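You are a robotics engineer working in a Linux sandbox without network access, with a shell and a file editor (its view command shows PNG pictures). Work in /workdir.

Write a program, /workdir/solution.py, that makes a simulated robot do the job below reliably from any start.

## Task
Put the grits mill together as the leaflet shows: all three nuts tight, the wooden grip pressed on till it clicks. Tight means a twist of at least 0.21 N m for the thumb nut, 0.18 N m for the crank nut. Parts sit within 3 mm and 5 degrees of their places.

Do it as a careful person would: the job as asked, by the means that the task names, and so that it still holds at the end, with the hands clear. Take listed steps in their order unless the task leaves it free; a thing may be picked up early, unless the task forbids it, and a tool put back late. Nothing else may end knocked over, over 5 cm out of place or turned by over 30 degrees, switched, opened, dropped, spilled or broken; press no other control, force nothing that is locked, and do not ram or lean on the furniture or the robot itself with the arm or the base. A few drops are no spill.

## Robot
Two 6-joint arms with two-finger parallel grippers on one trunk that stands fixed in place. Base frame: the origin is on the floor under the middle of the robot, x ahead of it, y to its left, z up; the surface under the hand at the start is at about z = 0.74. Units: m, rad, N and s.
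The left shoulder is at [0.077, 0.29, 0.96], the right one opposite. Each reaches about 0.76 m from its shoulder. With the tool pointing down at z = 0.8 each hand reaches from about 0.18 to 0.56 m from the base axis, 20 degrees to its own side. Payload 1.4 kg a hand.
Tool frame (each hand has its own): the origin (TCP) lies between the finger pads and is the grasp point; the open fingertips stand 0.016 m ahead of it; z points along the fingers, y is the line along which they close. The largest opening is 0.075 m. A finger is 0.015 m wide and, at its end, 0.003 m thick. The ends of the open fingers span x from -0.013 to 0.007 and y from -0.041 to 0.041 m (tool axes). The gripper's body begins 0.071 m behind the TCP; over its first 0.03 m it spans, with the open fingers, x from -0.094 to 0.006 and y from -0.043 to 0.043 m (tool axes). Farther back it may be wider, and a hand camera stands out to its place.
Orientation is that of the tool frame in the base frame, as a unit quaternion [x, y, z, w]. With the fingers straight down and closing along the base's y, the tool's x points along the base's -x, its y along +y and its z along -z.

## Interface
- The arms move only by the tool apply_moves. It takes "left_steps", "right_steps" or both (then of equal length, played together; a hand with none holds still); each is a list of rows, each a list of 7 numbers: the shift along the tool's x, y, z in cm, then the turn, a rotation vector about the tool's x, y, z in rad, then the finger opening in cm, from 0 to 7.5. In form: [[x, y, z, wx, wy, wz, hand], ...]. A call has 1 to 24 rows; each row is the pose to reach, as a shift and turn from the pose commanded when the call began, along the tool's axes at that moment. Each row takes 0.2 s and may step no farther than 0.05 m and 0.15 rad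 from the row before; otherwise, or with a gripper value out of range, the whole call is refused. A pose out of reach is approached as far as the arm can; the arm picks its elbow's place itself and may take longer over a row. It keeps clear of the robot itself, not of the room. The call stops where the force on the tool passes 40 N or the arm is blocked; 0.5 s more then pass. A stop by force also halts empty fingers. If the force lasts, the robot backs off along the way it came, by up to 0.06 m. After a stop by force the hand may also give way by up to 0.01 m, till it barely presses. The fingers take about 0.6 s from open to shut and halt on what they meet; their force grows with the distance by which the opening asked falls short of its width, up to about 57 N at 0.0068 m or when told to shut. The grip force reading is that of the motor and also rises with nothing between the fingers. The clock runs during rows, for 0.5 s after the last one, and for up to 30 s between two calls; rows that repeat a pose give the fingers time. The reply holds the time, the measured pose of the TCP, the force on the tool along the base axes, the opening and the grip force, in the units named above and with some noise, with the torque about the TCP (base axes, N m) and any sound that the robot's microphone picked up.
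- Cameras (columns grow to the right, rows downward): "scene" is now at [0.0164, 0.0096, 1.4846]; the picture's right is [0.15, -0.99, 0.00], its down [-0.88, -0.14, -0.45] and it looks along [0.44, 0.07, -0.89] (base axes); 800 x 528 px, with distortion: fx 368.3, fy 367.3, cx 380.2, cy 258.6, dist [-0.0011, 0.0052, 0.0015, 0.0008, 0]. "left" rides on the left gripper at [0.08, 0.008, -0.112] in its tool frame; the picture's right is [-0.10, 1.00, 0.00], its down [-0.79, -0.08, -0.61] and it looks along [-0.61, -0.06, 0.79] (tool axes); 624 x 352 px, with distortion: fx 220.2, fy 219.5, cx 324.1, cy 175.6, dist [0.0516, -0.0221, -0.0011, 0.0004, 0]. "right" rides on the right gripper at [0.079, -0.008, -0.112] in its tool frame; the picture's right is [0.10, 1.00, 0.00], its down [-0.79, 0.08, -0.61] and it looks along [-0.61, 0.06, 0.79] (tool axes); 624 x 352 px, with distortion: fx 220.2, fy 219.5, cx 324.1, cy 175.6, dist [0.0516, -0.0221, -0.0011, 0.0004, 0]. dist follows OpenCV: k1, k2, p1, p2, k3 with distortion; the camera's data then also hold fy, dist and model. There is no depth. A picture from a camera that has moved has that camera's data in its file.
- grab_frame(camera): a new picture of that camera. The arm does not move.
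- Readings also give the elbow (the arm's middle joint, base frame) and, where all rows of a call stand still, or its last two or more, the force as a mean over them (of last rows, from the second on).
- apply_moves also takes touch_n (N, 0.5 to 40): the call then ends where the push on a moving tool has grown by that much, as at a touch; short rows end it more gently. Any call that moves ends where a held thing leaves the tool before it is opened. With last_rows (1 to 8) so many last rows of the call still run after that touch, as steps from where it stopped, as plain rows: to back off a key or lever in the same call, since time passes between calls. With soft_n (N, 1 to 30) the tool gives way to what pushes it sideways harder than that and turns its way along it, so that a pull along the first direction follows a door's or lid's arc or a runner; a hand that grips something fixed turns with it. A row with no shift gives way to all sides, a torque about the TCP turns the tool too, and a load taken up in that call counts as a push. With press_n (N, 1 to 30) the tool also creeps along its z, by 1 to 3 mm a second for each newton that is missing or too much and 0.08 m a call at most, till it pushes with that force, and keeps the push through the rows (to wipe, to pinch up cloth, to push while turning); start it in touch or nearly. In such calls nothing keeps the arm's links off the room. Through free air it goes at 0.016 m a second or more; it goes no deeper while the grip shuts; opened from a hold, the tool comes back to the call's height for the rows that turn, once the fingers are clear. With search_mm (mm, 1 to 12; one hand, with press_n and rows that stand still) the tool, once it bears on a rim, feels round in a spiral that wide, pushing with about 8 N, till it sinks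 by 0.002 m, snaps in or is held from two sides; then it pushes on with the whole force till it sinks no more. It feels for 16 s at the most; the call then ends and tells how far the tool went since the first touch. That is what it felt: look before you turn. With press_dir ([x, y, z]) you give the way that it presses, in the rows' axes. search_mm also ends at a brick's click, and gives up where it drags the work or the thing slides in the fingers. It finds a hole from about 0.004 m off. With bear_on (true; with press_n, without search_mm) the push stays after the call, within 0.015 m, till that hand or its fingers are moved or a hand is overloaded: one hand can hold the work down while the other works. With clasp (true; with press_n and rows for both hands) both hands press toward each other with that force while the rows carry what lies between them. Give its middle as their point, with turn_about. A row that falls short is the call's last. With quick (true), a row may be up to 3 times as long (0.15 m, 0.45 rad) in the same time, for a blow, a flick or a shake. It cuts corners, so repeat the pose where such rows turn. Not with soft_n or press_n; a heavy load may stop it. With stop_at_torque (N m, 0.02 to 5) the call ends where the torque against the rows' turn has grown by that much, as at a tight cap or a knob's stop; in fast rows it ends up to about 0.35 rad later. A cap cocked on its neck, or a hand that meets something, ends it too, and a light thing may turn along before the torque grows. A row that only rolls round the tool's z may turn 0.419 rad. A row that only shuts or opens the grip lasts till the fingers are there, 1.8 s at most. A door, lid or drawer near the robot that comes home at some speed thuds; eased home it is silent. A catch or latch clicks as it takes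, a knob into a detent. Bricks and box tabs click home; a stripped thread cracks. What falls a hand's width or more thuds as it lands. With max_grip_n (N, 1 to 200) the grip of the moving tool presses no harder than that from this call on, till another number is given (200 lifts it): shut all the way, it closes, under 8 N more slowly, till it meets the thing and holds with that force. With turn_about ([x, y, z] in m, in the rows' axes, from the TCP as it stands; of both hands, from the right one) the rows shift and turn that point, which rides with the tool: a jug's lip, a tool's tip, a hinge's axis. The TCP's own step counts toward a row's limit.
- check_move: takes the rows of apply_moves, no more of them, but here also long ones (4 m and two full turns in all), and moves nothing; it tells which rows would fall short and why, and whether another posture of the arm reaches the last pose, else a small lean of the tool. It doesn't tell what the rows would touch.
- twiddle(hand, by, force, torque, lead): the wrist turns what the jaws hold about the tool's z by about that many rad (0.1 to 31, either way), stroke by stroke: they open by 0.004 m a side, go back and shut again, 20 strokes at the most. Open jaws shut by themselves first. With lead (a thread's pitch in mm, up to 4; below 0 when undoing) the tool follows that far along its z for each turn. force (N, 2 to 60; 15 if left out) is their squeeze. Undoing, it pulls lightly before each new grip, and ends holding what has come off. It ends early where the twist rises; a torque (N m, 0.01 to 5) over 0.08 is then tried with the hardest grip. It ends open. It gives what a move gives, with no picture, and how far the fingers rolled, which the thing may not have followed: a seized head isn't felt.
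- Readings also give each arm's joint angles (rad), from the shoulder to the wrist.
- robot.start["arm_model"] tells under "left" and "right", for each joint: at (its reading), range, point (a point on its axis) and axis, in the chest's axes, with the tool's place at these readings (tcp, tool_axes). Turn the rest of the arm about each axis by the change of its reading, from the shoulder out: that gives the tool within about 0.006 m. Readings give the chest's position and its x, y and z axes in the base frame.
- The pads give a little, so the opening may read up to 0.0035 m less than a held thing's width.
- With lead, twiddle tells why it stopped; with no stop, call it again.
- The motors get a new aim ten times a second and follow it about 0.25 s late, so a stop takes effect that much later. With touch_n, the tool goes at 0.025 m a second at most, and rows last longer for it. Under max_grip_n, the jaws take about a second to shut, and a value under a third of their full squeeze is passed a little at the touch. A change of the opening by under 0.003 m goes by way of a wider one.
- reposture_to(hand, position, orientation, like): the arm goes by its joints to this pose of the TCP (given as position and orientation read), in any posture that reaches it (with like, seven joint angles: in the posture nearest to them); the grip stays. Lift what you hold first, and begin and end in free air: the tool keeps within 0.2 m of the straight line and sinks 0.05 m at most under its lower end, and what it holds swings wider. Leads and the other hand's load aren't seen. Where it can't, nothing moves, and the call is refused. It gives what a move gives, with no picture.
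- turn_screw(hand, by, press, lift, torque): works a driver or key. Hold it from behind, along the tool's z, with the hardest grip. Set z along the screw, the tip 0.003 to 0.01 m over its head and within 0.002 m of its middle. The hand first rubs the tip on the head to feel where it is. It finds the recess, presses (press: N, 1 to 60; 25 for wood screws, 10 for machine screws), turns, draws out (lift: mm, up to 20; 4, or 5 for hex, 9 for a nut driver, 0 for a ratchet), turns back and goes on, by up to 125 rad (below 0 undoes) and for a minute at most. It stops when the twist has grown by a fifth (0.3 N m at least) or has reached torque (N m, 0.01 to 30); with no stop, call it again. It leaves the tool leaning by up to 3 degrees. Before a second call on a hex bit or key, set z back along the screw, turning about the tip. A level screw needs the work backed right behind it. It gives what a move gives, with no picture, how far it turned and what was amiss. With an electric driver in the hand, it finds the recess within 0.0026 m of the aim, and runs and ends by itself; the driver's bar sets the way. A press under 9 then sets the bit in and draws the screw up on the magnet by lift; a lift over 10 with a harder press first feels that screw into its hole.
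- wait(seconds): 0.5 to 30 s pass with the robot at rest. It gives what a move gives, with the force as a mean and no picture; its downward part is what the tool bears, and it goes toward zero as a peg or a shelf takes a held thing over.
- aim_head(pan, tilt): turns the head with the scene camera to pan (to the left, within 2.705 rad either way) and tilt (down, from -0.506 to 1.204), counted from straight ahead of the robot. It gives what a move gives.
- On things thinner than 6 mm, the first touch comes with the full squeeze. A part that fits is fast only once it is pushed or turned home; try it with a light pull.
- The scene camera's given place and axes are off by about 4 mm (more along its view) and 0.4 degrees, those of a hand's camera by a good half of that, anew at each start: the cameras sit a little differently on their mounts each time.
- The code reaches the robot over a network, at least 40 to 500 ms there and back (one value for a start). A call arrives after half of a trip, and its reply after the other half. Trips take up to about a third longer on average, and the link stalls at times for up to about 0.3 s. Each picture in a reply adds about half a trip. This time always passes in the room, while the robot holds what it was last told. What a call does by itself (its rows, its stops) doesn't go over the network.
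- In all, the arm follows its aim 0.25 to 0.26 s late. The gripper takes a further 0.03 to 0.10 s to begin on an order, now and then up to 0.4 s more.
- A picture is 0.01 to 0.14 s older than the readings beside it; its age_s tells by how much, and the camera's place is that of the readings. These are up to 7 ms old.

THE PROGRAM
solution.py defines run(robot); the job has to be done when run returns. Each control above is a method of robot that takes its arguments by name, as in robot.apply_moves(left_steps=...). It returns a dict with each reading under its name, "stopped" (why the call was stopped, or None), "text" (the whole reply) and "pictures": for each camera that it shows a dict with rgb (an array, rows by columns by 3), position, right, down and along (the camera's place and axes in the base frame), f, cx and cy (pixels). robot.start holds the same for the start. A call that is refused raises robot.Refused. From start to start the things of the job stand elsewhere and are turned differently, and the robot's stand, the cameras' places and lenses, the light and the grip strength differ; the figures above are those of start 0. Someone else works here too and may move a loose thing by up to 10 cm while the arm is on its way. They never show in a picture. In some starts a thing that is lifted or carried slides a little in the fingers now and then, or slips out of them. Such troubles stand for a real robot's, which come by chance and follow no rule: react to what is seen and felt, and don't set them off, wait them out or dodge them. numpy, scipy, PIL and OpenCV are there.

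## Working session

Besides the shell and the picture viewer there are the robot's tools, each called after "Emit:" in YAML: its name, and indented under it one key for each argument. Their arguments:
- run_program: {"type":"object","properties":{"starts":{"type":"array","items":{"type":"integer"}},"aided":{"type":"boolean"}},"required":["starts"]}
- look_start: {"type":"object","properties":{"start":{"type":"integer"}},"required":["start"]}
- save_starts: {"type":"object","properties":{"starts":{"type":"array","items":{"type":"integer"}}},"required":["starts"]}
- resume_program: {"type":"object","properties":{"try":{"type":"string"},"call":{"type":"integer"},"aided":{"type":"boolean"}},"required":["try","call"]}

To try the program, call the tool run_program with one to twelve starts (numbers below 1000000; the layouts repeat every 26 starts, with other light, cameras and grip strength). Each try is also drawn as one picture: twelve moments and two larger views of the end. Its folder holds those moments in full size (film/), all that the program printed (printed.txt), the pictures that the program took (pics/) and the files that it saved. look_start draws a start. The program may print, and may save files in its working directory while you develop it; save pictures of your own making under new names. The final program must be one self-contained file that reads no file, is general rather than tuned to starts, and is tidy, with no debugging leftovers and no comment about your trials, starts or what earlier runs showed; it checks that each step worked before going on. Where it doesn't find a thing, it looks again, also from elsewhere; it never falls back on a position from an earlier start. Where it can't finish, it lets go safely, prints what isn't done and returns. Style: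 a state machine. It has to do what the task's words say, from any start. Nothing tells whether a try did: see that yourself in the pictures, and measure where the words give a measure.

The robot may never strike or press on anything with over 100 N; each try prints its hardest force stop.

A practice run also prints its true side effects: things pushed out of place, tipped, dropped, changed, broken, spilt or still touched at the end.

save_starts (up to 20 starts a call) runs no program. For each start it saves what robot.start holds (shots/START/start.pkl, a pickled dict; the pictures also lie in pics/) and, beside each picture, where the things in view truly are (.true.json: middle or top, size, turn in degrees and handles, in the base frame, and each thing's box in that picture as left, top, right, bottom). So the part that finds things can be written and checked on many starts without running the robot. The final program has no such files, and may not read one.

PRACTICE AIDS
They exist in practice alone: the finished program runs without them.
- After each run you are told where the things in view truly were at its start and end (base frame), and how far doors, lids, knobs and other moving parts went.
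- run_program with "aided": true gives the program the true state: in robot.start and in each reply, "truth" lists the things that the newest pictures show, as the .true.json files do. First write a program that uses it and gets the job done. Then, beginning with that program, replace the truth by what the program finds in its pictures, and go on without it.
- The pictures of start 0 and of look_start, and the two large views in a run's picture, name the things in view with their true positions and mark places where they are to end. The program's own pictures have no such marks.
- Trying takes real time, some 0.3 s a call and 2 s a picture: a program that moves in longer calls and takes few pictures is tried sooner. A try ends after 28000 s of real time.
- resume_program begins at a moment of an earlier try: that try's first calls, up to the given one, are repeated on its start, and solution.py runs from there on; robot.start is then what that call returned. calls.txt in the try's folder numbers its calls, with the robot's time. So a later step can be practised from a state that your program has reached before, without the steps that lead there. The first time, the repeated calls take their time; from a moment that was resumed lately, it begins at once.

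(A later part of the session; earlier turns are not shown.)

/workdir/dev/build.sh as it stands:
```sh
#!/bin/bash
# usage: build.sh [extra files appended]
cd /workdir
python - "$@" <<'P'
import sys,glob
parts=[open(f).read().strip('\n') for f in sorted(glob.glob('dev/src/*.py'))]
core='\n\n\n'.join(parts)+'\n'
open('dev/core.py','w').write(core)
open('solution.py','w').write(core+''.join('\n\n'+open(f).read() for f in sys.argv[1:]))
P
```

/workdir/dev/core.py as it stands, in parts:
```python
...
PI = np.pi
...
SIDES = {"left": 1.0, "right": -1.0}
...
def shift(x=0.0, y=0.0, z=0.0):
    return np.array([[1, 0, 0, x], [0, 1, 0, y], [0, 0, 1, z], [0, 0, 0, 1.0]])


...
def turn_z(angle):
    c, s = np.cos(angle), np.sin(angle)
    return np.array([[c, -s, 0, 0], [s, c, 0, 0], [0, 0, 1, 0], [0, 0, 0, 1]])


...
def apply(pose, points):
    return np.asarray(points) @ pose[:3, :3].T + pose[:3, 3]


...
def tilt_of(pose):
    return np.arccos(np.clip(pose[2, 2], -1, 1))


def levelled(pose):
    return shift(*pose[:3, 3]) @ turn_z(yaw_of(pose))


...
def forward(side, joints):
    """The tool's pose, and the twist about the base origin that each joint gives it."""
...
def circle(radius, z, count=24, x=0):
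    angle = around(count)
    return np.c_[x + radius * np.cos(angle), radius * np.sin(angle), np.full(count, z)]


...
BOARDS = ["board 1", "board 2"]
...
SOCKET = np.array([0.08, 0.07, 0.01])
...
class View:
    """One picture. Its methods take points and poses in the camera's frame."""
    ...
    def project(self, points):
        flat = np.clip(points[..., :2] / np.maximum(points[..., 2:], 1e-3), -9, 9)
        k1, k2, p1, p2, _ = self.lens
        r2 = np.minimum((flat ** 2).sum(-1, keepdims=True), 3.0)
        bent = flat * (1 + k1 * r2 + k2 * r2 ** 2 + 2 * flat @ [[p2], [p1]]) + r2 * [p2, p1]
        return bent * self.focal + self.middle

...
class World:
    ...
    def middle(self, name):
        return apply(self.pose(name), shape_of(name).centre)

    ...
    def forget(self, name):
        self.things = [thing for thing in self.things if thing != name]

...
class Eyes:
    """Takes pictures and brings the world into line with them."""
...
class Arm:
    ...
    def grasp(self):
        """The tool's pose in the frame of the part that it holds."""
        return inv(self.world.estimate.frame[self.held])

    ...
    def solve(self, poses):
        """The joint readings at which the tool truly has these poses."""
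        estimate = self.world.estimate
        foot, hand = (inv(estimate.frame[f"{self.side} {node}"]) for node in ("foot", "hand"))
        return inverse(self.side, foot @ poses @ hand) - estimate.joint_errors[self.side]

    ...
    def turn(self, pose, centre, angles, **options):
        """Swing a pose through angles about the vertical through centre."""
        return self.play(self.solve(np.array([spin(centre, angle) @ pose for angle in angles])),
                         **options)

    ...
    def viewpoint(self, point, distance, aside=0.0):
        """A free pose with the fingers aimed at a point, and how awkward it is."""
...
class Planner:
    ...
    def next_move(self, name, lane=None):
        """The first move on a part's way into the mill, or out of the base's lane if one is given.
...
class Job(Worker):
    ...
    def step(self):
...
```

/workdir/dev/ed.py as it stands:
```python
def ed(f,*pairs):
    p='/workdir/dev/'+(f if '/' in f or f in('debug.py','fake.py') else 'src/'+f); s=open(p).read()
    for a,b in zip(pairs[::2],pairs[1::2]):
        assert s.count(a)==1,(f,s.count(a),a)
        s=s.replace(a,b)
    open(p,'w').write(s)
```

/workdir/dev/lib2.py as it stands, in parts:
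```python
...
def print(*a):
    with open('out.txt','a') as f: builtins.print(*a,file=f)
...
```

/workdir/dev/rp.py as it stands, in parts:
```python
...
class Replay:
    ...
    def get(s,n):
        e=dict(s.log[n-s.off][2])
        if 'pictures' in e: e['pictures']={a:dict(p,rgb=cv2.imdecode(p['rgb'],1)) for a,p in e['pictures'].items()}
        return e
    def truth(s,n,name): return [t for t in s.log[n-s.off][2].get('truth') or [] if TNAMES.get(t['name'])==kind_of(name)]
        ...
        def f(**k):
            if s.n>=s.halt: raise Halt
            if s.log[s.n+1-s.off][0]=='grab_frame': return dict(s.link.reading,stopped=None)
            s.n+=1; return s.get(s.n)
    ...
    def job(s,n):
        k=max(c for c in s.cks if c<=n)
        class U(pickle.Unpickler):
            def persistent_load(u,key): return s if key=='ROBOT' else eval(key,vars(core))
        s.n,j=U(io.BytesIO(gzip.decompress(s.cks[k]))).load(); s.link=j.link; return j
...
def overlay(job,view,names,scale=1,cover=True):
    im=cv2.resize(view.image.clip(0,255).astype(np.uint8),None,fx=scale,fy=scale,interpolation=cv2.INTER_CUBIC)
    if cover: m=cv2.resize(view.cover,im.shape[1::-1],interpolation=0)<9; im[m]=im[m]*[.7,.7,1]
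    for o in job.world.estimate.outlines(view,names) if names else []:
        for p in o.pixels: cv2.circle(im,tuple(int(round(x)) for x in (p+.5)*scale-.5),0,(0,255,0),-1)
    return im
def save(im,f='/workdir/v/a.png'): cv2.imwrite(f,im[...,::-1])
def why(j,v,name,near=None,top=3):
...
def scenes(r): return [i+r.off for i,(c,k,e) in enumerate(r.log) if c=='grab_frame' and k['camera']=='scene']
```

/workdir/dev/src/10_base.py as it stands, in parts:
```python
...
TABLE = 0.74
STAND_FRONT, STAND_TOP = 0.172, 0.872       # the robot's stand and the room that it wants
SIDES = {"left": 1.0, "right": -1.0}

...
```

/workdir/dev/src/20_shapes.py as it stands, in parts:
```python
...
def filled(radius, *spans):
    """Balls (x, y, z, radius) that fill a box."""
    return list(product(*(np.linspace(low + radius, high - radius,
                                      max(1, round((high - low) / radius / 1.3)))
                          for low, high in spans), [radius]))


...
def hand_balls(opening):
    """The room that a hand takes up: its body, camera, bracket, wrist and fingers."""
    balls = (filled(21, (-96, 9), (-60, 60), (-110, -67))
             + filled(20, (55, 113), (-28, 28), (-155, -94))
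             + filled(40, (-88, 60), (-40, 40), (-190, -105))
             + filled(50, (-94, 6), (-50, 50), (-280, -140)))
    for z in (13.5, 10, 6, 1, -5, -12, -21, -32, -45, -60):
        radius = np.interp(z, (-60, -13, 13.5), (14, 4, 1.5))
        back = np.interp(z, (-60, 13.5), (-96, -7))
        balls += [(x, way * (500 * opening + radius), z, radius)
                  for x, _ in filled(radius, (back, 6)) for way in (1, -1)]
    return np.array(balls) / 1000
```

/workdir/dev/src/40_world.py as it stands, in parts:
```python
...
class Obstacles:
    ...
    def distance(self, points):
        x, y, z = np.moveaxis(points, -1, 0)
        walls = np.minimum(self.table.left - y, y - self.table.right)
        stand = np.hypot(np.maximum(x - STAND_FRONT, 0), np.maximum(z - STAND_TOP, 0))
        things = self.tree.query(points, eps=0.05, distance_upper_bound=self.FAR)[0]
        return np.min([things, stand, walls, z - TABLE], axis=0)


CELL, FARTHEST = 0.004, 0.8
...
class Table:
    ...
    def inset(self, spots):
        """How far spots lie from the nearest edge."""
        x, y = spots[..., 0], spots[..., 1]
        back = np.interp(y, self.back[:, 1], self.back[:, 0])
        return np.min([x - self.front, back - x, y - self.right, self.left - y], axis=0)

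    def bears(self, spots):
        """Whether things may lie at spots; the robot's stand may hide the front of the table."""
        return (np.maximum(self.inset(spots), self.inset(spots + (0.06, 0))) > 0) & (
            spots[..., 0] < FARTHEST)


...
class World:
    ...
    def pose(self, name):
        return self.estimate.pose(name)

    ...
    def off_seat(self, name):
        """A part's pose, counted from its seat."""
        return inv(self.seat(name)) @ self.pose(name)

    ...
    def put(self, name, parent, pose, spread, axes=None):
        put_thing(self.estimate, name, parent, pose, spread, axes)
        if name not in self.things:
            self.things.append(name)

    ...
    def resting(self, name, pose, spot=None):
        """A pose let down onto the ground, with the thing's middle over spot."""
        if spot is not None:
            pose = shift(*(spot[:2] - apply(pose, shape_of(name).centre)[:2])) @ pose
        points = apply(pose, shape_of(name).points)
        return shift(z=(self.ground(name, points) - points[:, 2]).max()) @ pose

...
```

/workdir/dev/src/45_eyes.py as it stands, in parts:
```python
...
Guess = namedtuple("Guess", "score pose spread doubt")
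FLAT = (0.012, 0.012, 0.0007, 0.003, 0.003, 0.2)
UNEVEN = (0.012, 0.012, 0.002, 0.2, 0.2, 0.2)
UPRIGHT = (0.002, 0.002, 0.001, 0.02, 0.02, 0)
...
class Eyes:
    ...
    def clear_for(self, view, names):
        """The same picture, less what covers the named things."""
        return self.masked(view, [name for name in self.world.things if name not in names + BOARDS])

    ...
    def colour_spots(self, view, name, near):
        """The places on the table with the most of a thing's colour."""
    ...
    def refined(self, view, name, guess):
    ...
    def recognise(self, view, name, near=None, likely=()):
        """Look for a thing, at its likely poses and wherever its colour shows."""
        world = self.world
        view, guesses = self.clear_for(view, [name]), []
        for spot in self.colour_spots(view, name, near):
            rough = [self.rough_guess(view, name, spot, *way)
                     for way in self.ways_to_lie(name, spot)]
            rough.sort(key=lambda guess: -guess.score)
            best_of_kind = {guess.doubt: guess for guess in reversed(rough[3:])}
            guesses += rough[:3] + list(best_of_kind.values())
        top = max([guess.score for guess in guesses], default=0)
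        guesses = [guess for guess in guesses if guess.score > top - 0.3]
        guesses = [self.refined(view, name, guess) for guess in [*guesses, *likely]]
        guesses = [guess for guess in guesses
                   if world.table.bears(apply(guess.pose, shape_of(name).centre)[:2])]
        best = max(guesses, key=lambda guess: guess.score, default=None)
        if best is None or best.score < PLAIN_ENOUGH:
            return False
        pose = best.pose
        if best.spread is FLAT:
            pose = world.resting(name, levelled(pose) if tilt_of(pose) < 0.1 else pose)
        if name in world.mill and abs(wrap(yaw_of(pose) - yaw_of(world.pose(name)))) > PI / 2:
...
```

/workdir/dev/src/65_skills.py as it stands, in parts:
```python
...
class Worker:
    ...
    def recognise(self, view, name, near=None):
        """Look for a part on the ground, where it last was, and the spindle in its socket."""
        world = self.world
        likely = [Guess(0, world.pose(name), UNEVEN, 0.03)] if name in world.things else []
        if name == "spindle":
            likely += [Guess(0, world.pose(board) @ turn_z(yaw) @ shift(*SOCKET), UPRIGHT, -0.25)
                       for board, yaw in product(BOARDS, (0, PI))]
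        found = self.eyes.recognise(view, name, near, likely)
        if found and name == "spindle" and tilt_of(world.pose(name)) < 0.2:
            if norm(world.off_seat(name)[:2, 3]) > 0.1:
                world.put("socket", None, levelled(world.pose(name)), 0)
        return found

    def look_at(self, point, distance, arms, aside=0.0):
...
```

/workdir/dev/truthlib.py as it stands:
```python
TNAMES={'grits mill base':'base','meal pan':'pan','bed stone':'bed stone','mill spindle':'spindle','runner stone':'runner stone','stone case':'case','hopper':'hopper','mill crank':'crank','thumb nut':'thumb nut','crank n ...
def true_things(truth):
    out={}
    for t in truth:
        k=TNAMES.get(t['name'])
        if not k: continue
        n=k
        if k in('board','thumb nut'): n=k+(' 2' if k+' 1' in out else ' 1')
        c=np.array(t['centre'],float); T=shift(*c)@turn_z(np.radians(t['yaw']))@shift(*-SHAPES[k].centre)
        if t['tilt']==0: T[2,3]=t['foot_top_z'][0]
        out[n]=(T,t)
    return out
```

```bash
cd /workdir/dev; cat fake.py; cat t_f1.py; cat debug.py
```

```text
"""Blind kinematic fake: exercises planner + job logic on all layouts."""
import sys,pickle,time,traceback; sys.path[:0]=['/workdir/dev']
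from core import *
import core, lay
exec(open('/workdir/dev/truthlib.py').read())
np.set_printoptions(suppress=True,linewidth=200,precision=2)
class R:
    class Refused(Exception): pass
    def __init__(s,n):
        s.start=pickle.load(open(f'/workdir/shots/{n}/start.pkl','rb')); s.r=dict(s.start); s.r['stopped']=None; s.n=n; s.cmd={}; s.t=0; s.k=0; s.pics=0; s.calls=0
    def setp(s,h,T): s.calls+=1; s.cmd[h]=T; s.r[h+'_joint angles']=np.insert(inverse(h,T),2,0); return dict(s.r)
    def reposture_to(s,hand,position,orientation,like):
        T=shift(*position); T[:3,:3]=Rotation.from_quat(orientation).as_matrix(); return s.setp(hand,T)
    def apply_moves(s,**k):
        h='left' if 'left_steps' in k else 'right'; r=np.array(k[h+'_steps']); s.t+=len(r)*.2+.8; q=3 if k.get('quick') else 1
        d=np.diff(np.vstack([np.zeros(7),r]),axis=0); assert norm(d[:,:3],axis=1).max()<5*q and 0<=r[:,6].min() and r[:,6].max()<=7.5
        s.r[h+'_grip_width']=r[-1,6]/100 or s.job.width; s.r['text']='heard: snap' if s.job.state is State.PRESS else ''; s.r['stopped']=None
        s.r[h+'_torque']=[0,0,0.6]
        if 'stop_at_torque' in k:
            s.k+=1; s.r[h+'_torque']=[0,0,0.1]
            if s.k%3==0: s.r['stopped']='torque'
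        return s.setp(h,s.cmd[h]@from_twist(r[-1,:6]/[100,100,100,1,1,1]))
    def aim_head(s,**k): return dict(s.r)
class V: scores=Counter({n:1 for n in LEAFLET+['base']})
class FakeEyes:
    def __init__(s,w,r): s.w=w; s.r=r; s.tt=true_things(lay.things(r.n))
    def take_picture(s,c): s.r.pics+=1; return V
    def look(s,c,also=()): s.r.pics+=1; return V
    def balance_white(s,*a): pass
    def find_table(s,v):
        f=min(min(t['centre'][0]-min(t['size'][:2])/2 for T,t in s.tt.values())-0.03,0.29); l=max(t['centre'][1]+t['size'][1]/2 for T,t in s.tt.values())+0.04
        s.w.table=Table((GRID[...,0]>f)&(GRID[...,0]<f+.55)&(GRID[...,1]<l)&(GRID[...,1]>l-1.28))
    def misses(s,*a): return False
    def follow(s,*a,**k): return 1
    def recognise(s,v,name,near=None,likely=()):
        w=s.w
        if name in w.things:
            P=w.pose(name)
            if s.r.job.visits[name,State.SET_DOWN]:
                t=tilt_of(P); rest=min(part_of(name).rests,key=lambda r:abs(r-t)); ax=unit(np.cross((0,0,1),P[:3,2])); w.put(name,None,w.resting(name,from_twist(np.r_[0,0,0,ax*(rest-t)])@P,w.middle(name)),FLAT)
            return True
        if name not in s.tt:
            if near is None: return False
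            w.put(name,None,w.resting(name,np.eye(4),np.array([w.table.front+.04,-.25])),FLAT); return True
        T,t=s.tt[name]; c=np.array(t['centre'])
        if t['tilt']>2 and name!='spindle':
            d=w.downhill(name,c,0.005)
            if name=='crank': d=T[:3,0]*(np.sign(T[:3,0]@d) or 1)
            if not d.any(): d=np.array([np.cos(s.r.n),np.sin(s.r.n),0])
            T=w.resting(name,from_twist(np.r_[0,0,0,np.radians(t['tilt'])*np.cross((0,0,1),d)])@T,c)
        w.put(name,None,T,FLAT); return True
Worker.takes_thread=lambda *a:True
Arm.lead=lambda s,j,w,f:np.zeros(6)
def one(n):
    r=R(n); j=r.job=Job(r); j.eyes=FakeEyes(j.world,r); out=[]; t0=time.time(); core.print=lambda *a:out.append('<'+' '.join(a)+'>')
    P=j.planner
    def wrapf(name,fmt):
        f=getattr(P,name)
        def g(*a,**k):
            t=time.time(); m=f(*a,**k); out.append(fmt(m,*a)+(f'({time.time()-t:.0f}s)' if time.time()-t>3 else '')); return m
        setattr(P,name,g)
    ab=lambda n:n[:2]+n[-1]
    wrapf('next_move',lambda m,n,l:f'{ab(n)}{m.arm.side[0].upper()}{m.grasp.dislike*100:.0f}'+('' if m.final else '>'))
    wrapf('shove',lambda m,n,g,l:f'DRAG{m.arm.side[0]}{m.grasp.dislike*100:.0f}:{norm(l)*100:.0f}cm{m.target[:2,3]}')
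    wrapf('stroke',lambda m,n,*a:f'~{m.arm.side[0]}{m.grasp.dislike*100:.0f}/{m.angle:.1f}')
    wrapf('crank_hold',lambda m:f'H{m.grasp.dislike:.1f}/{m.angle:.1f}')
    try: j.run()
    except Exception: out.append(traceback.format_exc()[-700:])
    return f'{n} {r.t:.0f}s {r.calls}c {r.pics}p cpu{time.time()-t0:.0f} '+' '.join(out).replace('<The mill is together.>','OK').replace('0/-2.9','').replace('L0','L').replace('R0','R')
if __name__=='__main__':
    from multiprocessing import Pool
    cv2.setNumThreads(1)
    for x in Pool(2).imap(one,[int(a) for a in sys.argv[1:]] or range(26)): print(x[:900],flush=True)
import sys; sys.path[:0]=['/workdir/dev']
from fake import *
def setup(n,name):
    r=R(n); j=r.job=Job(r); j.eyes=FakeEyes(j.world,r); j.step(); w=j.world
    for k in LEAFLET[:LEAFLET.index(name)]:
        w.put(k,part_of(k).host,w.seat(k),0); w.mill.append(k)
    return j
if __name__=='__main__':
  for n,name in ((1,'thumb nut 2'),(11,'thumb nut 1'),(6,'grip')):
    j=setup(n,name); w=j.world; P=j.planner; ob=w.obstacles([name]); G=grasps_of(kind_of(name))
    print(n,name,w.middle(name),w.pose(name)[:3,2],len(G),w.table.front)
    st=P.station(name,w.pose(name)@own_turns(name),ob); se=P.at_seat(name,ob)
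    print(' start',np.isfinite(st.costs.min(-1)).sum(1),'seat',np.isfinite(se.costs.min(-1)).sum(1))
    tools=(w.pose(name)@own_turns(name))@np.array([g.pose for g in G])[:,None]
    dn=(tools[..., 2, 2] < -0.4) & (np.abs(tools[..., 2, 1]) < 0.5); T=tools[dn]
    for a in j.arms:
        s=[np.isfinite(a.strain(x)) for x in (T,T@shift(z=-APPROACH),shift(z=RISE)@T)]; ok=s[0]&s[1]&s[2]
        print('  ',a.side,len(T),[x.sum() for x in s],ok.sum(), np.isfinite(a.crowding(T[ok],hand_balls(G[0].width+part_of(name).gap),ob)).sum())
    for k,g in enumerate(G):
        if np.isfinite(st.costs[:,k].min()) or np.isfinite(se.costs[:,k].min()): print('   ',k,g.pose[:3,2],st.costs[:,k].min(-1),se.costs[:,k].min(-1))
    print(' spots',np.array(P.free_spots(name)))
import pickle, traceback, time, io, gzip, base64
np.set_printoptions(suppress=True,linewidth=250,precision=1)
class _Pick(pickle.Pickler):
    def persistent_id(s,o):
        if isinstance(o,type) and globals().get(o.__name__) is o and o.__module__==Job.__module__: return o.__name__
        if isinstance(o,State): return 'State.'+o.name
        if isinstance(o,_Spy): return 'ROBOT'
class _Unpick(pickle.Unpickler):
    def persistent_load(s,k): return s.robot if k=='ROBOT' else eval(k)
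class _Spy:
    def __init__(s,robot): s.r=robot; s.Refused=robot.Refused; s.start=robot.start; s.n=0; s.log=[]; s.truth={}; s.t=robot.start['t']; s.out=open('out.txt','w'); s.keep('start',{},robot.start)
    def say(s,*a): s.out.write(' '.join(map(str,a))+'\n'); s.out.flush()
    def keep(s,c,k,r):
        s.t=r.get('t',s.t); s.now=r.get('truth') or []
        e={a:b for a,b in r.items() if a!='pictures'}
        if c in('start','grab_frame'): e['pictures']={a:{x:(cv2.imencode('.png',np.ascontiguousarray(y))[1] if x=='rgb' else y) for x,y in p.items()} for a,p in r.get('pictures',{}).items()}
        s.log.append((c,k,e))
        for l in r.get('text','').split('\n'):
            if 'heard' in l or 'reach' in l or 'stopped' in l: s.say('  !',s.n,l[:200])
    def __getattr__(s,c):
        def f(**k):
            r=getattr(s.r,c)(**k); s.n+=1; s.keep(c,k,r); return r
        return f
def _truth_of(job,spy,name):
    c=job.world.middle(name); ts=[t for t in spy.now if TNAMES.get(t['name'])==kind_of(name)]
    return min(ts,key=lambda t:norm(c-t['centre']),default=None)
def _cmp(job,spy,name):
    w=job.world
    if name not in w.things: return ''
    t=_truth_of(job,spy,name); b=_truth_of(job,spy,'base')
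    if b: spy.truth['base']=b
    if not t: return ''
    e=(w.middle(name)-t['centre'])*1000; b=spy.truth.get('base'); s=f'e{e.round()}'
    if b and name!='base' and part_of(name).host in w.mill and norm(w.off_seat(name)[:2,3])<.03:
        B=shift(*b['centre'][:2],TABLE)@turn_z(yaw_of(w.pose('base'))+wrap(np.radians(b['yaw'])-yaw_of(w.pose('base')),PI))
        s=f"est{apply(inv(w.pose('base')),w.middle(name))*1000-[0,0,shape_of(name).centre[2]*1000]} true{apply(inv(B),t['centre'])*1000-[0,0,shape_of(name).centre[2]*1000]}"
    return s+f" tilt {np.degrees(tilt_of(w.pose(name))):.0f}/{t['tilt']} yaw {np.degrees(yaw_of(w.pose(name))):.0f}/{t['yaw']:.0f}"
def _instrument(get,spy):
    def after(cls,name,fn):
        f=getattr(cls,name)
        def g(s,*a,**k):
            r=f(s,*a,**k)
            try: fn(s,r,*a,**k)
            except Exception: spy.say('dbg',traceback.format_exc()[-200:])
            return r
        setattr(cls,name,g)
    cmp=lambda n=None:_cmp(get(),spy,n or get().name)
    ab=lambda n:n[:2]+n[-1]
    after(Eyes,'look',lambda s,v,c,also=():spy.say('  look',spy.n,c[0],' '.join(f'{ab(n)}{x*100:.0f}' for n,x in v.scores.items() if x is not None and (x<.45 or n in('base',get().name))),cmp()))
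    after(Eyes,'recognise',lambda s,r,v,n,*a:spy.say('  rec',spy.n,v.camera[0],n,r,cmp(n) if r else ''))
    after(Worker,'look_at_mill',lambda s,r:s.arm.held and spy.say('   mill',cmp()))
    after(Worker,'land',lambda s,r,g,o:spy.say('  land',g.height,o*1000,cmp()))
    for f in('takes_thread','sinks_in'): after(Worker,f,lambda s,r,g,p:spy.say('  passed',r,cmp()))
    after(Eyes,'find_crank',lambda s,r,v:spy.say('   crank',round(r['crank'] or -1,2),cmp('crank')))
    after(Arm,'nudge',lambda s,r,p,m:get().state is State.STRAIGHTEN and spy.say('  nudge',m*1000,cmp('crank nut')))
    after(Worker,'lower',lambda s,r,h:spy.say('  lower',round(h,3),cmp()))
    after(Worker,'take_hold',lambda s,r,n,a,g:spy.say('  hold',n,a.reads('grip_width')*1000,a.reads('grip_force'),to_twist(inv(s.world.pose(n)@g.pose)@a.pose)*1000,cmp(n)))
    after(Worker,'release',lambda s,r,a:spy.say('  released',cmp()))
    after(Arm,'turn',lambda s,r,p,c,a,**k:'force' in k and spy.say('  turn',spy.n,round(a[-1],2),r,'Mz',s.reads('torque')[2],'F',s.reads('wrist_force'),'w',s.reads('grip_width'),cmp(),(_truth_of(get(),spy,'crank') or {}).get('yaw') if 'crank' in s.world.mill else ''))
    after(Arm,'slide',lambda s,r,p,v=0,f=0:np.any(f) and spy.say('  push',f,s.reads('wrist_force'),(s.pose-p)[:3,3]*1000,cmp()))
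    after(Planner,'next_move',lambda s,m,n,l:spy.say('  plan',m.arm.side,round(m.grasp.dislike,2),m.final,m.target[:3,3]*100))
    after(Planner,'shove',lambda s,m,n,g,l:spy.say('  drag',m.arm.side,round(m.grasp.dislike,2),l*100))
    after(Planner,'stroke',lambda s,m,*a:spy.say('  stroke',m.arm.side,round(m.grasp.dislike,2),round(m.angle,2)))
    after(Planner,'crank_hold',lambda s,m:spy.say('  crank_hold',m.arm.side,round(m.grasp.dislike,2),round(m.angle,2)))
def run(robot):
    spy=_Spy(robot); cks={}
    if CHECKPOINT:
        u=_Unpick(io.BytesIO(gzip.decompress(base64.b64decode(CHECKPOINT)))); u.robot=spy; spy.n,job=u.load(); exec(PATCH)
    else: job=Job(spy)
    _instrument(lambda:job,spy); real=print; msgs=[]
    globals()['print']=lambda *a:(spy.say('>>>',*a),msgs.append(' '.join(a)[:70]))
    try:
        while job.state is not State.DONE:
            b=io.BytesIO(); rd=job.link.reading; job.link.reading={k:v for k,v in rd.items() if k not in('pictures','truth')}; _Pick(b).dump((spy.n,job)); job.link.reading=rd; cks[spy.n]=gzip.compress(b.getvalue(),1)
            spy.say(f'#{spy.n} t{spy.t:.0f} cpu{time.process_time():.0f}',job.state.name,job.name); job.step()
            if eval(STOP): msgs.append('debug stop'); break
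    except Exception: spy.say(traceback.format_exc()); msgs.append(traceback.format_exc()[-250:])
    globals()['print']=real; print(f't{spy.t:.0f}',' | '.join(msgs)[-600:])
    pickle.dump(spy.log,open('log.pkl','wb')); pickle.dump(cks,open('cks.pkl','wb'))
```

```bash
cd /workdir/dev; cat > /tmp/a.py <<'E'
import sys; sys.path[:0]=['/workdir/dev']
from rp import *
r=Replay('019_start37'); j=r.job(0); j.link.clicked=False; j.link.reading=r.get(0)
V=[]; f=Eyes.take_picture
def g(e,c): v=f(e,c); V.append(v); return v
Eyes.take_picture=g
j.step(); v=V[-1]; print(j.world.middle('spindle'),r.truth(r.n,'spindle'),r.truth(r.n,'crank nut'),j.world.table.front)
save(overlay(j,v,j.world.things,2)); j.world.forget('spindle'); why(j,v,'spindle'); why(j,v,'crank nut')
E
python /tmp/a.py
```

```text
[0.705 0.669 0.748] [{'name': 'mill spindle', 'centre': [0.449, 0.249, 0.821], 'size': [0.016, 0.014, 0.143], 'yaw': -92.0, 'tilt': 0, 'foot_top_z': [0.75, 0.893]}] [{'name': 'crank nut', 'centre': [0.168, -0.373, 0.748], 'size': [0.026, 0.026, 0.016], 'yaw': -90.0, 'tilt': 0, 'foot_top_z': [0.74, 0.756]}] 0.19400000000000006
spindle True [70 67 75]T90:1.23 [45 24 82]T0:1.21 [40 67 75]T90:0.99
crank nut False [ 36 -13  76]T90:0.78 [ 35 -10  75]T90:0.71
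```

View /workdir/v/a.png

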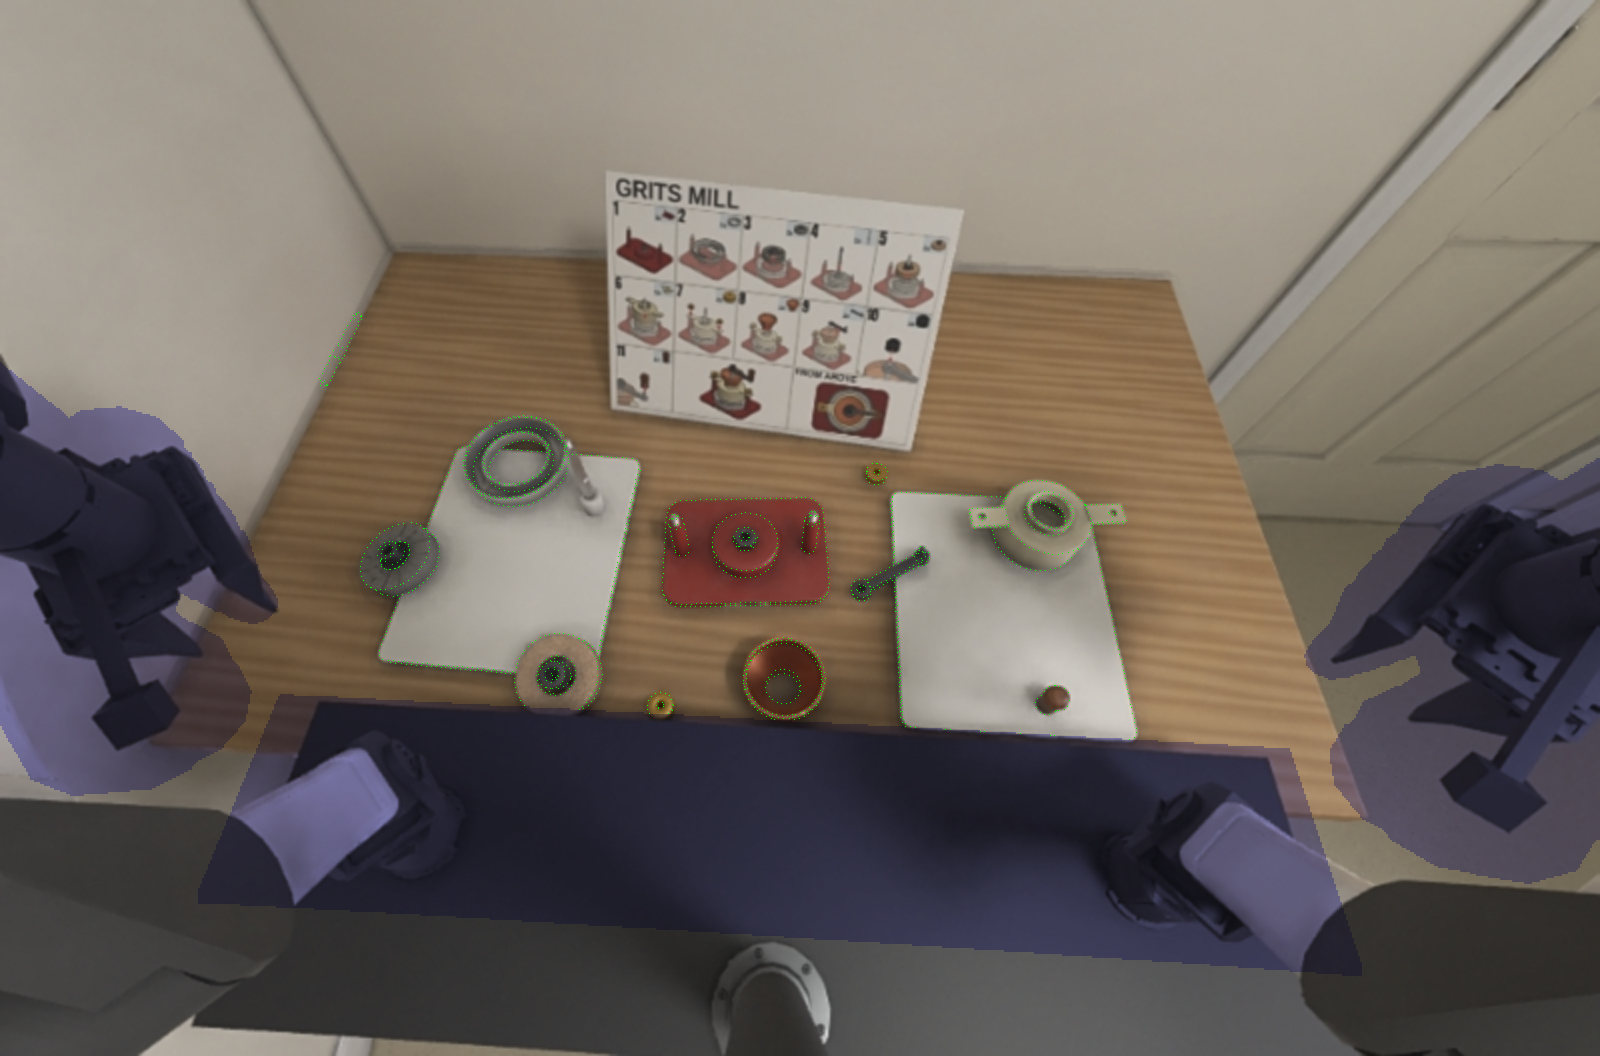

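```bash
cd /workdir/dev; python - <<'E'
from ed import ed
ed('45_eyes.py','''        world = self.world
        view, guesses = self.clear_for(view, [name]), []
        for spot in self.colour_spots(view, name, near):''','''        view, guesses = self.clear_for(view, [name]), []
        for spot in self.colour_spots(view, name, near):''',
'''        guesses = [guess for guess in guesses if guess.score > top - 0.3]
        guesses = [self.refined(view, name, guess) for guess in [*guesses, *likely]]
''','''        return self.adopt(view, name, [*likely, *(g for g in guesses if g.score > top - 0.3)])

    def adopt(self, view, name, guesses):
        """Set a thing at the best of some guesses, if the picture bears that out."""
        world, view = self.world, self.clear_for(view, [name])
        guesses = [self.refined(view, name, guess) for guess in guesses]
''')
ed('65_skills.py','''        """Look for a part on the ground, where it last was, and the spindle in its socket."""
        world = self.world
        likely = [Guess(0, world.pose(name), UNEVEN, 0.03)] if name in world.things else []
        if name == "spindle":
            likely += [Guess(0, world.pose(board) @ turn_z(yaw) @ shift(*SOCKET), UPRIGHT, -0.25)
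                       for board, yaw in product(BOARDS, (0, PI))]
        found = self.eyes.recognise(view, name, near, likely)
        if found and name == "spindle" and tilt_of(world.pose(name)) < 0.2:
            if norm(world.off_seat(name)[:2, 3]) > 0.1:
                world.put("socket", None, levelled(world.pose(name)), 0)
        return found
''','''        """Look for a part where it last was and on the ground; for the spindle first in its socket."""
        world = self.world
        sockets = [Guess(0, world.pose(board) @ turn_z(yaw) @ shift(*SOCKET), UPRIGHT, -0.25)
                   for board, yaw in product(BOARDS, (0, PI))]
        if name == "spindle" and self.eyes.adopt(view, name, sockets):
            world.put("socket", None, levelled(world.pose(name)), 0)
            return True
        likely = [Guess(0, world.pose(name), UNEVEN, 0.03)] if name in world.things else []
        return self.eyes.recognise(view, name, near, likely)
''')
ed('40_world.py','''        return (np.maximum(self.inset(spots), self.inset(spots + (0.06, 0))) > 0) & (
            spots[..., 0] < FARTHEST)
''','''        x, y = spots[..., 0], spots[..., 1]
        return ((np.maximum(self.inset(spots), self.inset(spots + (0.06, 0))) > 0)
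                & (x < FARTHEST) & (y > self.right + 0.02) & (y < self.left - 0.02))
''')
E
sed -i 's/    def misses(s,\*a): return False/    def misses(s,*a): return False\n    def adopt(s,v,n,g): return s.recognise(v,n)/' fake.py
./build.sh; cat > /tmp/a.py <<'E'
import sys; sys.path[:0]=['/workdir/dev']
from rp import *
r=Replay('019_start37')
for n in sorted(r.cks):
    j=r.job(n)
    if j.name=='crank nut' and 'crank' in j.world.mill: break
w=j.world; print(n,j.state,w.things,w.middle('base'))
for xy in [(0.168,-0.373),(0.16,-0.373),(0.168,-0.3),(0.168,-0.2),(0.168,-0.1),(0.168,0),(0.18,-0.3),(0.19,-0.3),(0.2,-0.3)]:
    w.put('crank nut',None,w.resting('crank nut',np.eye(4),np.array(xy)),FLAT)
    try:
        m=j.planner.next_move('crank nut'); T=w.pose('crank nut')@m.turn@m.grasp.pose; print(xy,m.arm.side,m.grasp.dislike,m.grasp.opening,m.final,m.target[:3,3],T[:3,2],m.arm.solve(T))
    except Setback as e: print(xy,e)
    print('   view',[(a.viewpoint(w.middle('crank nut'),0.068)[1]) for a in j.arms])
E
python /tmp/a.py
```

```text
598 State.FIND ['board 1', 'board 2', 'base', 'case', 'runner stone', 'hopper', 'pan', 'bed stone', 'crank', 'thumb nut 1', 'thumb nut 2', 'grip', 'spindle', 'socket', 'crank nut'] [0.377 0.058 0.788]
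(0.168, -0.373) no grasp brings the crank nut on
   view [np.float64(1.8400000000000003), np.float64(3.3200000000000003)]
(0.16, -0.373) no grasp brings the crank nut on
   view [inf, np.float64(3.44)]
(0.168, -0.3) no grasp brings the crank nut on
   view [np.float64(1.56), inf]
(0.168, -0.2) no grasp brings the crank nut on
   view [np.float64(1.48), np.float64(3.4400000000000004)]
(0.168, -0.1) no grasp brings the crank nut on
   view [np.float64(1.6), np.float64(3.56)]
(0.168, 0) no grasp brings the crank nut on
   view [np.float64(1.6), np.float64(1.6800000000000002)]
(0.18, -0.3) no grasp brings the crank nut on
   view [np.float64(1.36), np.float64(3.2)]
(0.19, -0.3) right 0.6000000000000005 0.039 False [ 0.322 -0.176  0.75 ] [-0.322 -0.086 -0.943] [ 0.167  0.409  2.465  0.565  1.62  -0.126]
   view [np.float64(1.36), np.float64(1.2000000000000002)]
(0.2, -0.3) right 0.8400000000000003 0.039 False [ 0.324 -0.176  0.752] [-0.529 -0.142 -0.836] [ 0.174  0.669  2.207  0.801  1.639 -0.111]
   view [np.float64(1.24), np.float64(0.40000000000000013)]
```

```bash
cd /workdir/dev; cat > /tmp/b.py <<'E'
import sys; sys.path[:0]=['/workdir/dev']
from rp import *
ims=[]
r=Replay('019_start37')
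for n in (0,scenes(r)[0]):
    j=r.job(0); e=r.get(n); rd=r.get(max(i for i in range(n+1) if r.log[i][0]!='grab_frame'))
    v=View('scene',e['pictures']['scene'])
    for side in SIDES:
        T=forward(side,np.delete(rd[side+'_joint angles'],2))[0]; M=j.world.mounts[side]
        S=5; im=cv2.resize((255*(v.image/255)**.5).clip(0,255).astype(np.uint8),None,fx=S,fy=S,interpolation=cv2.INTER_CUBIC)
        C=np.array(list(product((-.021,.021),(-.021,.021),(-.023,0))))
        P=(v.project(apply(inv(v.given)@T@M,C))+.5)*S
        for a in range(8):
            for b in (1,2,4):
                if not a&b: cv2.line(im,tuple(P[a].astype(int).tolist()),tuple(P[a|b].astype(int).tolist()),(0,255,0),1)
        for y in (-.0375,.0375): cv2.circle(im,tuple(((v.project(apply(inv(v.given)@T,(0,y,.014)))+.5)*S).astype(int).tolist()),3,(255,0,0),-1)
        c=v.project(apply(inv(v.given)@T,(.04,0,-.1)))*S
        ims.append(cv2.getRectSubPix(im,(800,700),tuple(map(float,c))))
save(np.vstack([np.hstack(ims[:2]),np.hstack(ims[2:])]))
E
python /tmp/b.py
```

```text
(no output)
```

View /workdir/v/a.png

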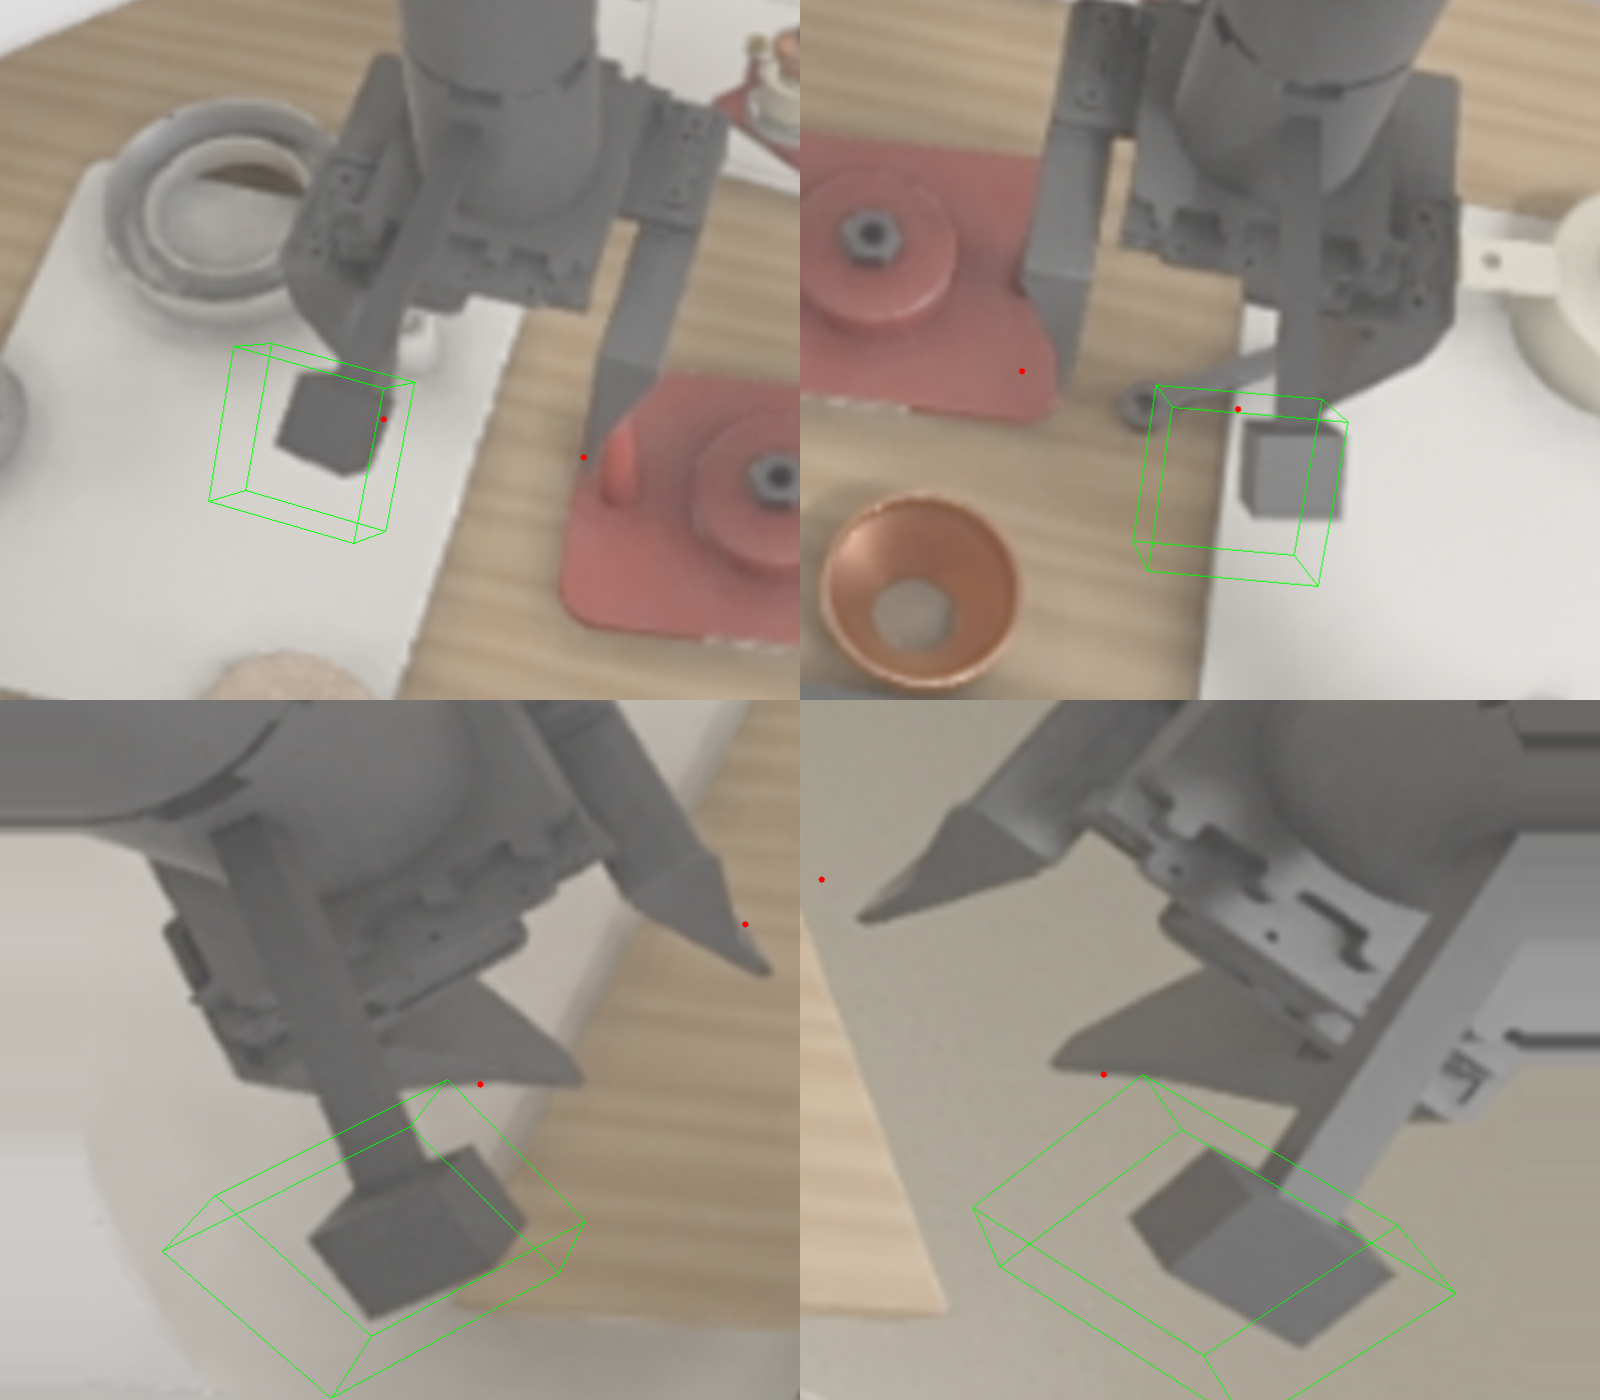

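```bash
cd /workdir/dev; python - <<'E'
from ed import ed
ed('20_shapes.py','''             + filled(20, (55, 113), (-28, 28), (-155, -94))
             + filled(40, (-88, 60), (-40, 40), (-190, -105))
''','''             + filled(21, (66, 108), (-30, 30), (-142, -100))
             + filled(18, (-20, 90), (-24, 24), (-148, -112))
             + filled(40, (-90, 4), (-45, 45), (-190, -95))
''')
E
./build.sh; python /tmp/a.py; cat > /tmp/c.py <<'E'
import sys; sys.path[:0]=['/workdir/dev']
from rp import *
r=Replay('019_start37'); j=r.job(0); j.link.clicked=False; j.link.reading=r.get(0)
V=[]; f=Eyes.take_picture
def g(e,c): v=f(e,c); V.append(v); return v
Eyes.take_picture=g
j.step(); v=V[-1]; print(j.world.middle('spindle'),len(hand_balls(.03)))
save(overlay(j,v,j.world.things,1))
E
python /tmp/c.py
```

```text
598 State.FIND ['board 1', 'board 2', 'base', 'case', 'runner stone', 'hopper', 'pan', 'bed stone', 'crank', 'thumb nut 1', 'thumb nut 2', 'grip', 'spindle', 'socket', 'crank nut'] [0.377 0.058 0.788]
(0.168, -0.373) no grasp brings the crank nut on
   view [np.float64(1.8400000000000003), np.float64(3.3200000000000003)]
(0.16, -0.373) no grasp brings the crank nut on
   view [inf, np.float64(3.44)]
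(0.168, -0.3) no grasp brings the crank nut on
   view [np.float64(1.56), inf]
(0.168, -0.2) no grasp brings the crank nut on
   view [np.float64(1.48), np.float64(3.4400000000000004)]
(0.168, -0.1) no grasp brings the crank nut on
   view [np.float64(1.6), np.float64(3.56)]
(0.168, 0) no grasp brings the crank nut on
   view [np.float64(1.6), np.float64(1.6800000000000002)]
(0.18, -0.3) no grasp brings the crank nut on
   view [np.float64(1.36), np.float64(3.2)]
(0.19, -0.3) right 0.48000000000000065 0.039 False [ 0.322 -0.176  0.75 ] [-0.211 -0.056 -0.976] [ 0.157  0.287  2.571  0.461  1.61  -0.138]
   view [np.float64(1.36), np.float64(0.8000000000000002)]
(0.2, -0.3) right 0.6000000000000005 0.039 False [ 0.322 -0.176  0.75 ] [-0.322 -0.086 -0.943] [ 0.16   0.432  2.422  0.584  1.623 -0.133]
   view [np.float64(1.24), np.float64(0.40000000000000013)]
[0.446 0.24  0.821] 222
```

View /workdir/v/a.png

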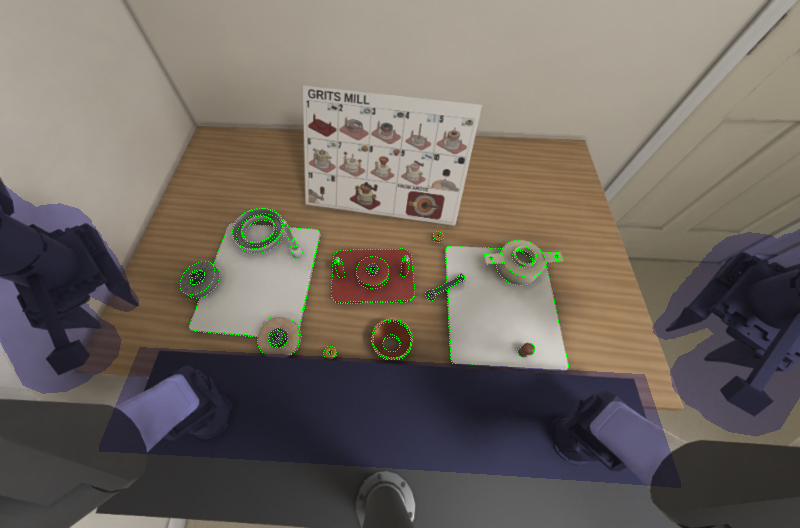

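```bash
cd /workdir/dev; python - <<'E'
from ed import ed
ed('10_base.py','''STAND_FRONT, STAND_TOP = 0.172, 0.872       # the robot's stand and the room that it wants
''','''STAND_FRONT, STAND_BOTTOM, STAND_TOP = 0.166, 0.79, 0.865       # the slab that bears the arms
''')
ed('40_world.py','''np.maximum(z - STAND_TOP, 0))''','''z - np.clip(z, STAND_BOTTOM, STAND_TOP))''')
E
./build.sh; python /tmp/a.py; grep -n "crank nut" ../runs/019_start37/out.txt | head -40 | cut -c1-150
```

```text
598 State.FIND ['board 1', 'board 2', 'base', 'case', 'runner stone', 'hopper', 'pan', 'bed stone', 'crank', 'thumb nut 1', 'thumb nut 2', 'grip', 'spindle', 'socket', 'crank nut'] [0.377 0.058 0.788]
(0.168, -0.373) right 1.0500000000000005 0.033 False [ 0.322 -0.176  0.75 ] [-0.333  0.    -0.943] [-0.295  0.414  2.52   0.495  1.689 -0.315]
   view [np.float64(1.6400000000000001), np.float64(3.04)]
(0.16, -0.373) right 1.1700000000000004 0.033 False [ 0.322 -0.176  0.75 ] [-0.444  0.    -0.896] [-0.282  0.518  2.451  0.578  1.717 -0.29 ]
   view [np.float64(1.8400000000000003), np.float64(3.3200000000000003)]
(0.168, -0.3) no grasp brings the crank nut on
   view [np.float64(1.56), inf]
(0.168, -0.2) right 0.6000000000000005 0.039 False [ 0.322 -0.176  0.75 ] [-0.333  0.    -0.943] [0.508 0.453 2.451 0.496 1.423 0.446]
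   view [np.float64(1.4), np.float64(3.3200000000000003)]
(0.168, -0.1) right 0.6000000000000005 0.039 False [ 0.322 -0.176  0.75 ] [-0.333  0.    -0.943] [0.814 0.573 2.194 0.568 1.34  0.747]
   view [np.float64(1.4800000000000002), np.float64(3.2800000000000002)]
(0.168, 0) right 0.6000000000000005 0.039 False [ 0.322 -0.176  0.75 ] [-0.333  0.    -0.943] [1.003 0.757 1.818 0.709 1.299 0.939]
   view [np.float64(1.4800000000000002), np.float64(1.6)]
(0.18, -0.3) no grasp brings the crank nut on
   view [np.float64(1.36), np.float64(1.2000000000000002)]
(0.19, -0.3) right 0.8400000000000003 0.039 False [ 0.324 -0.176  0.752] [-0.529 -0.142 -0.836] [ 0.181  0.65   2.253  0.776  1.636 -0.105]
   view [np.float64(1.24), np.float64(0.8000000000000002)]
(0.2, -0.3) right 0.48000000000000065 0.039 False [ 0.322 -0.176  0.75 ] [-0.211 -0.056 -0.976] [ 0.15   0.313  2.53   0.476  1.612 -0.145]
   view [np.float64(1.04), np.float64(0.40000000000000013)]
26:  rec 9 s crank nut False 
34:  rec 26 s crank nut True e[ 169. 1008.    4.] tilt 90/0 yaw -127/-90
45:  rec 43 s crank nut True 
57:  rec 57 s crank nut True 
124:  rec 163 s crank nut True e[ 148. 1049.    5.] tilt 90/0 yaw -119/-90
151:  rec 194 s crank nut True e[  83. 1035.    4.] tilt 90/0 yaw 36/-90
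188:  rec 246 s crank nut True 
348:  rec 564 s crank nut True 
375:#598 t1415 cpu161 FIND crank nut
377:  rec 601 l crank nut False 
378:#601 t1422 cpu161 SEARCH crank nut
380:  rec 603 l crank nut False 
382:  rec 606 l crank nut False 
384:  rec 609 l crank nut False 
386:  rec 612 l crank nut False 
388:  rec 614 l crank nut False 
390:  rec 616 l crank nut False 
392:  rec 619 l crank nut False 
394:  rec 621 l crank nut False 
396:  rec 623 l crank nut False 
398:  rec 629 r crank nut False 
400:  rec 631 r crank nut False 
402:  rec 633 r crank nut False 
404:  rec 635 r crank nut False 
406:  rec 637 r crank nut False 
408:  rec 639 r crank nut False 
410:  rec 641 r crank nut False 
412:  rec 643 r crank nut False 
414:  rec 645 r crank nut False 
415:>>> crank nut: it is nowhere to be seen
416:#645 t1540 cpu180 RECOVER crank nut
418:#646 t1543 cpu180 CHOOSE crank nut
419:  rec 649 s crank nut False 
420:#649 t1550 cpu180 FIND crank nut
422:  rec 652 l crank nut False 
423:#652 t1558 cpu181 SEARCH crank nut
425:  rec 655 l crank nut False 
427:  rec 657 l crank nut False 
429:  rec 660 l crank nut False 
431:  rec 663 l crank nut False 
```

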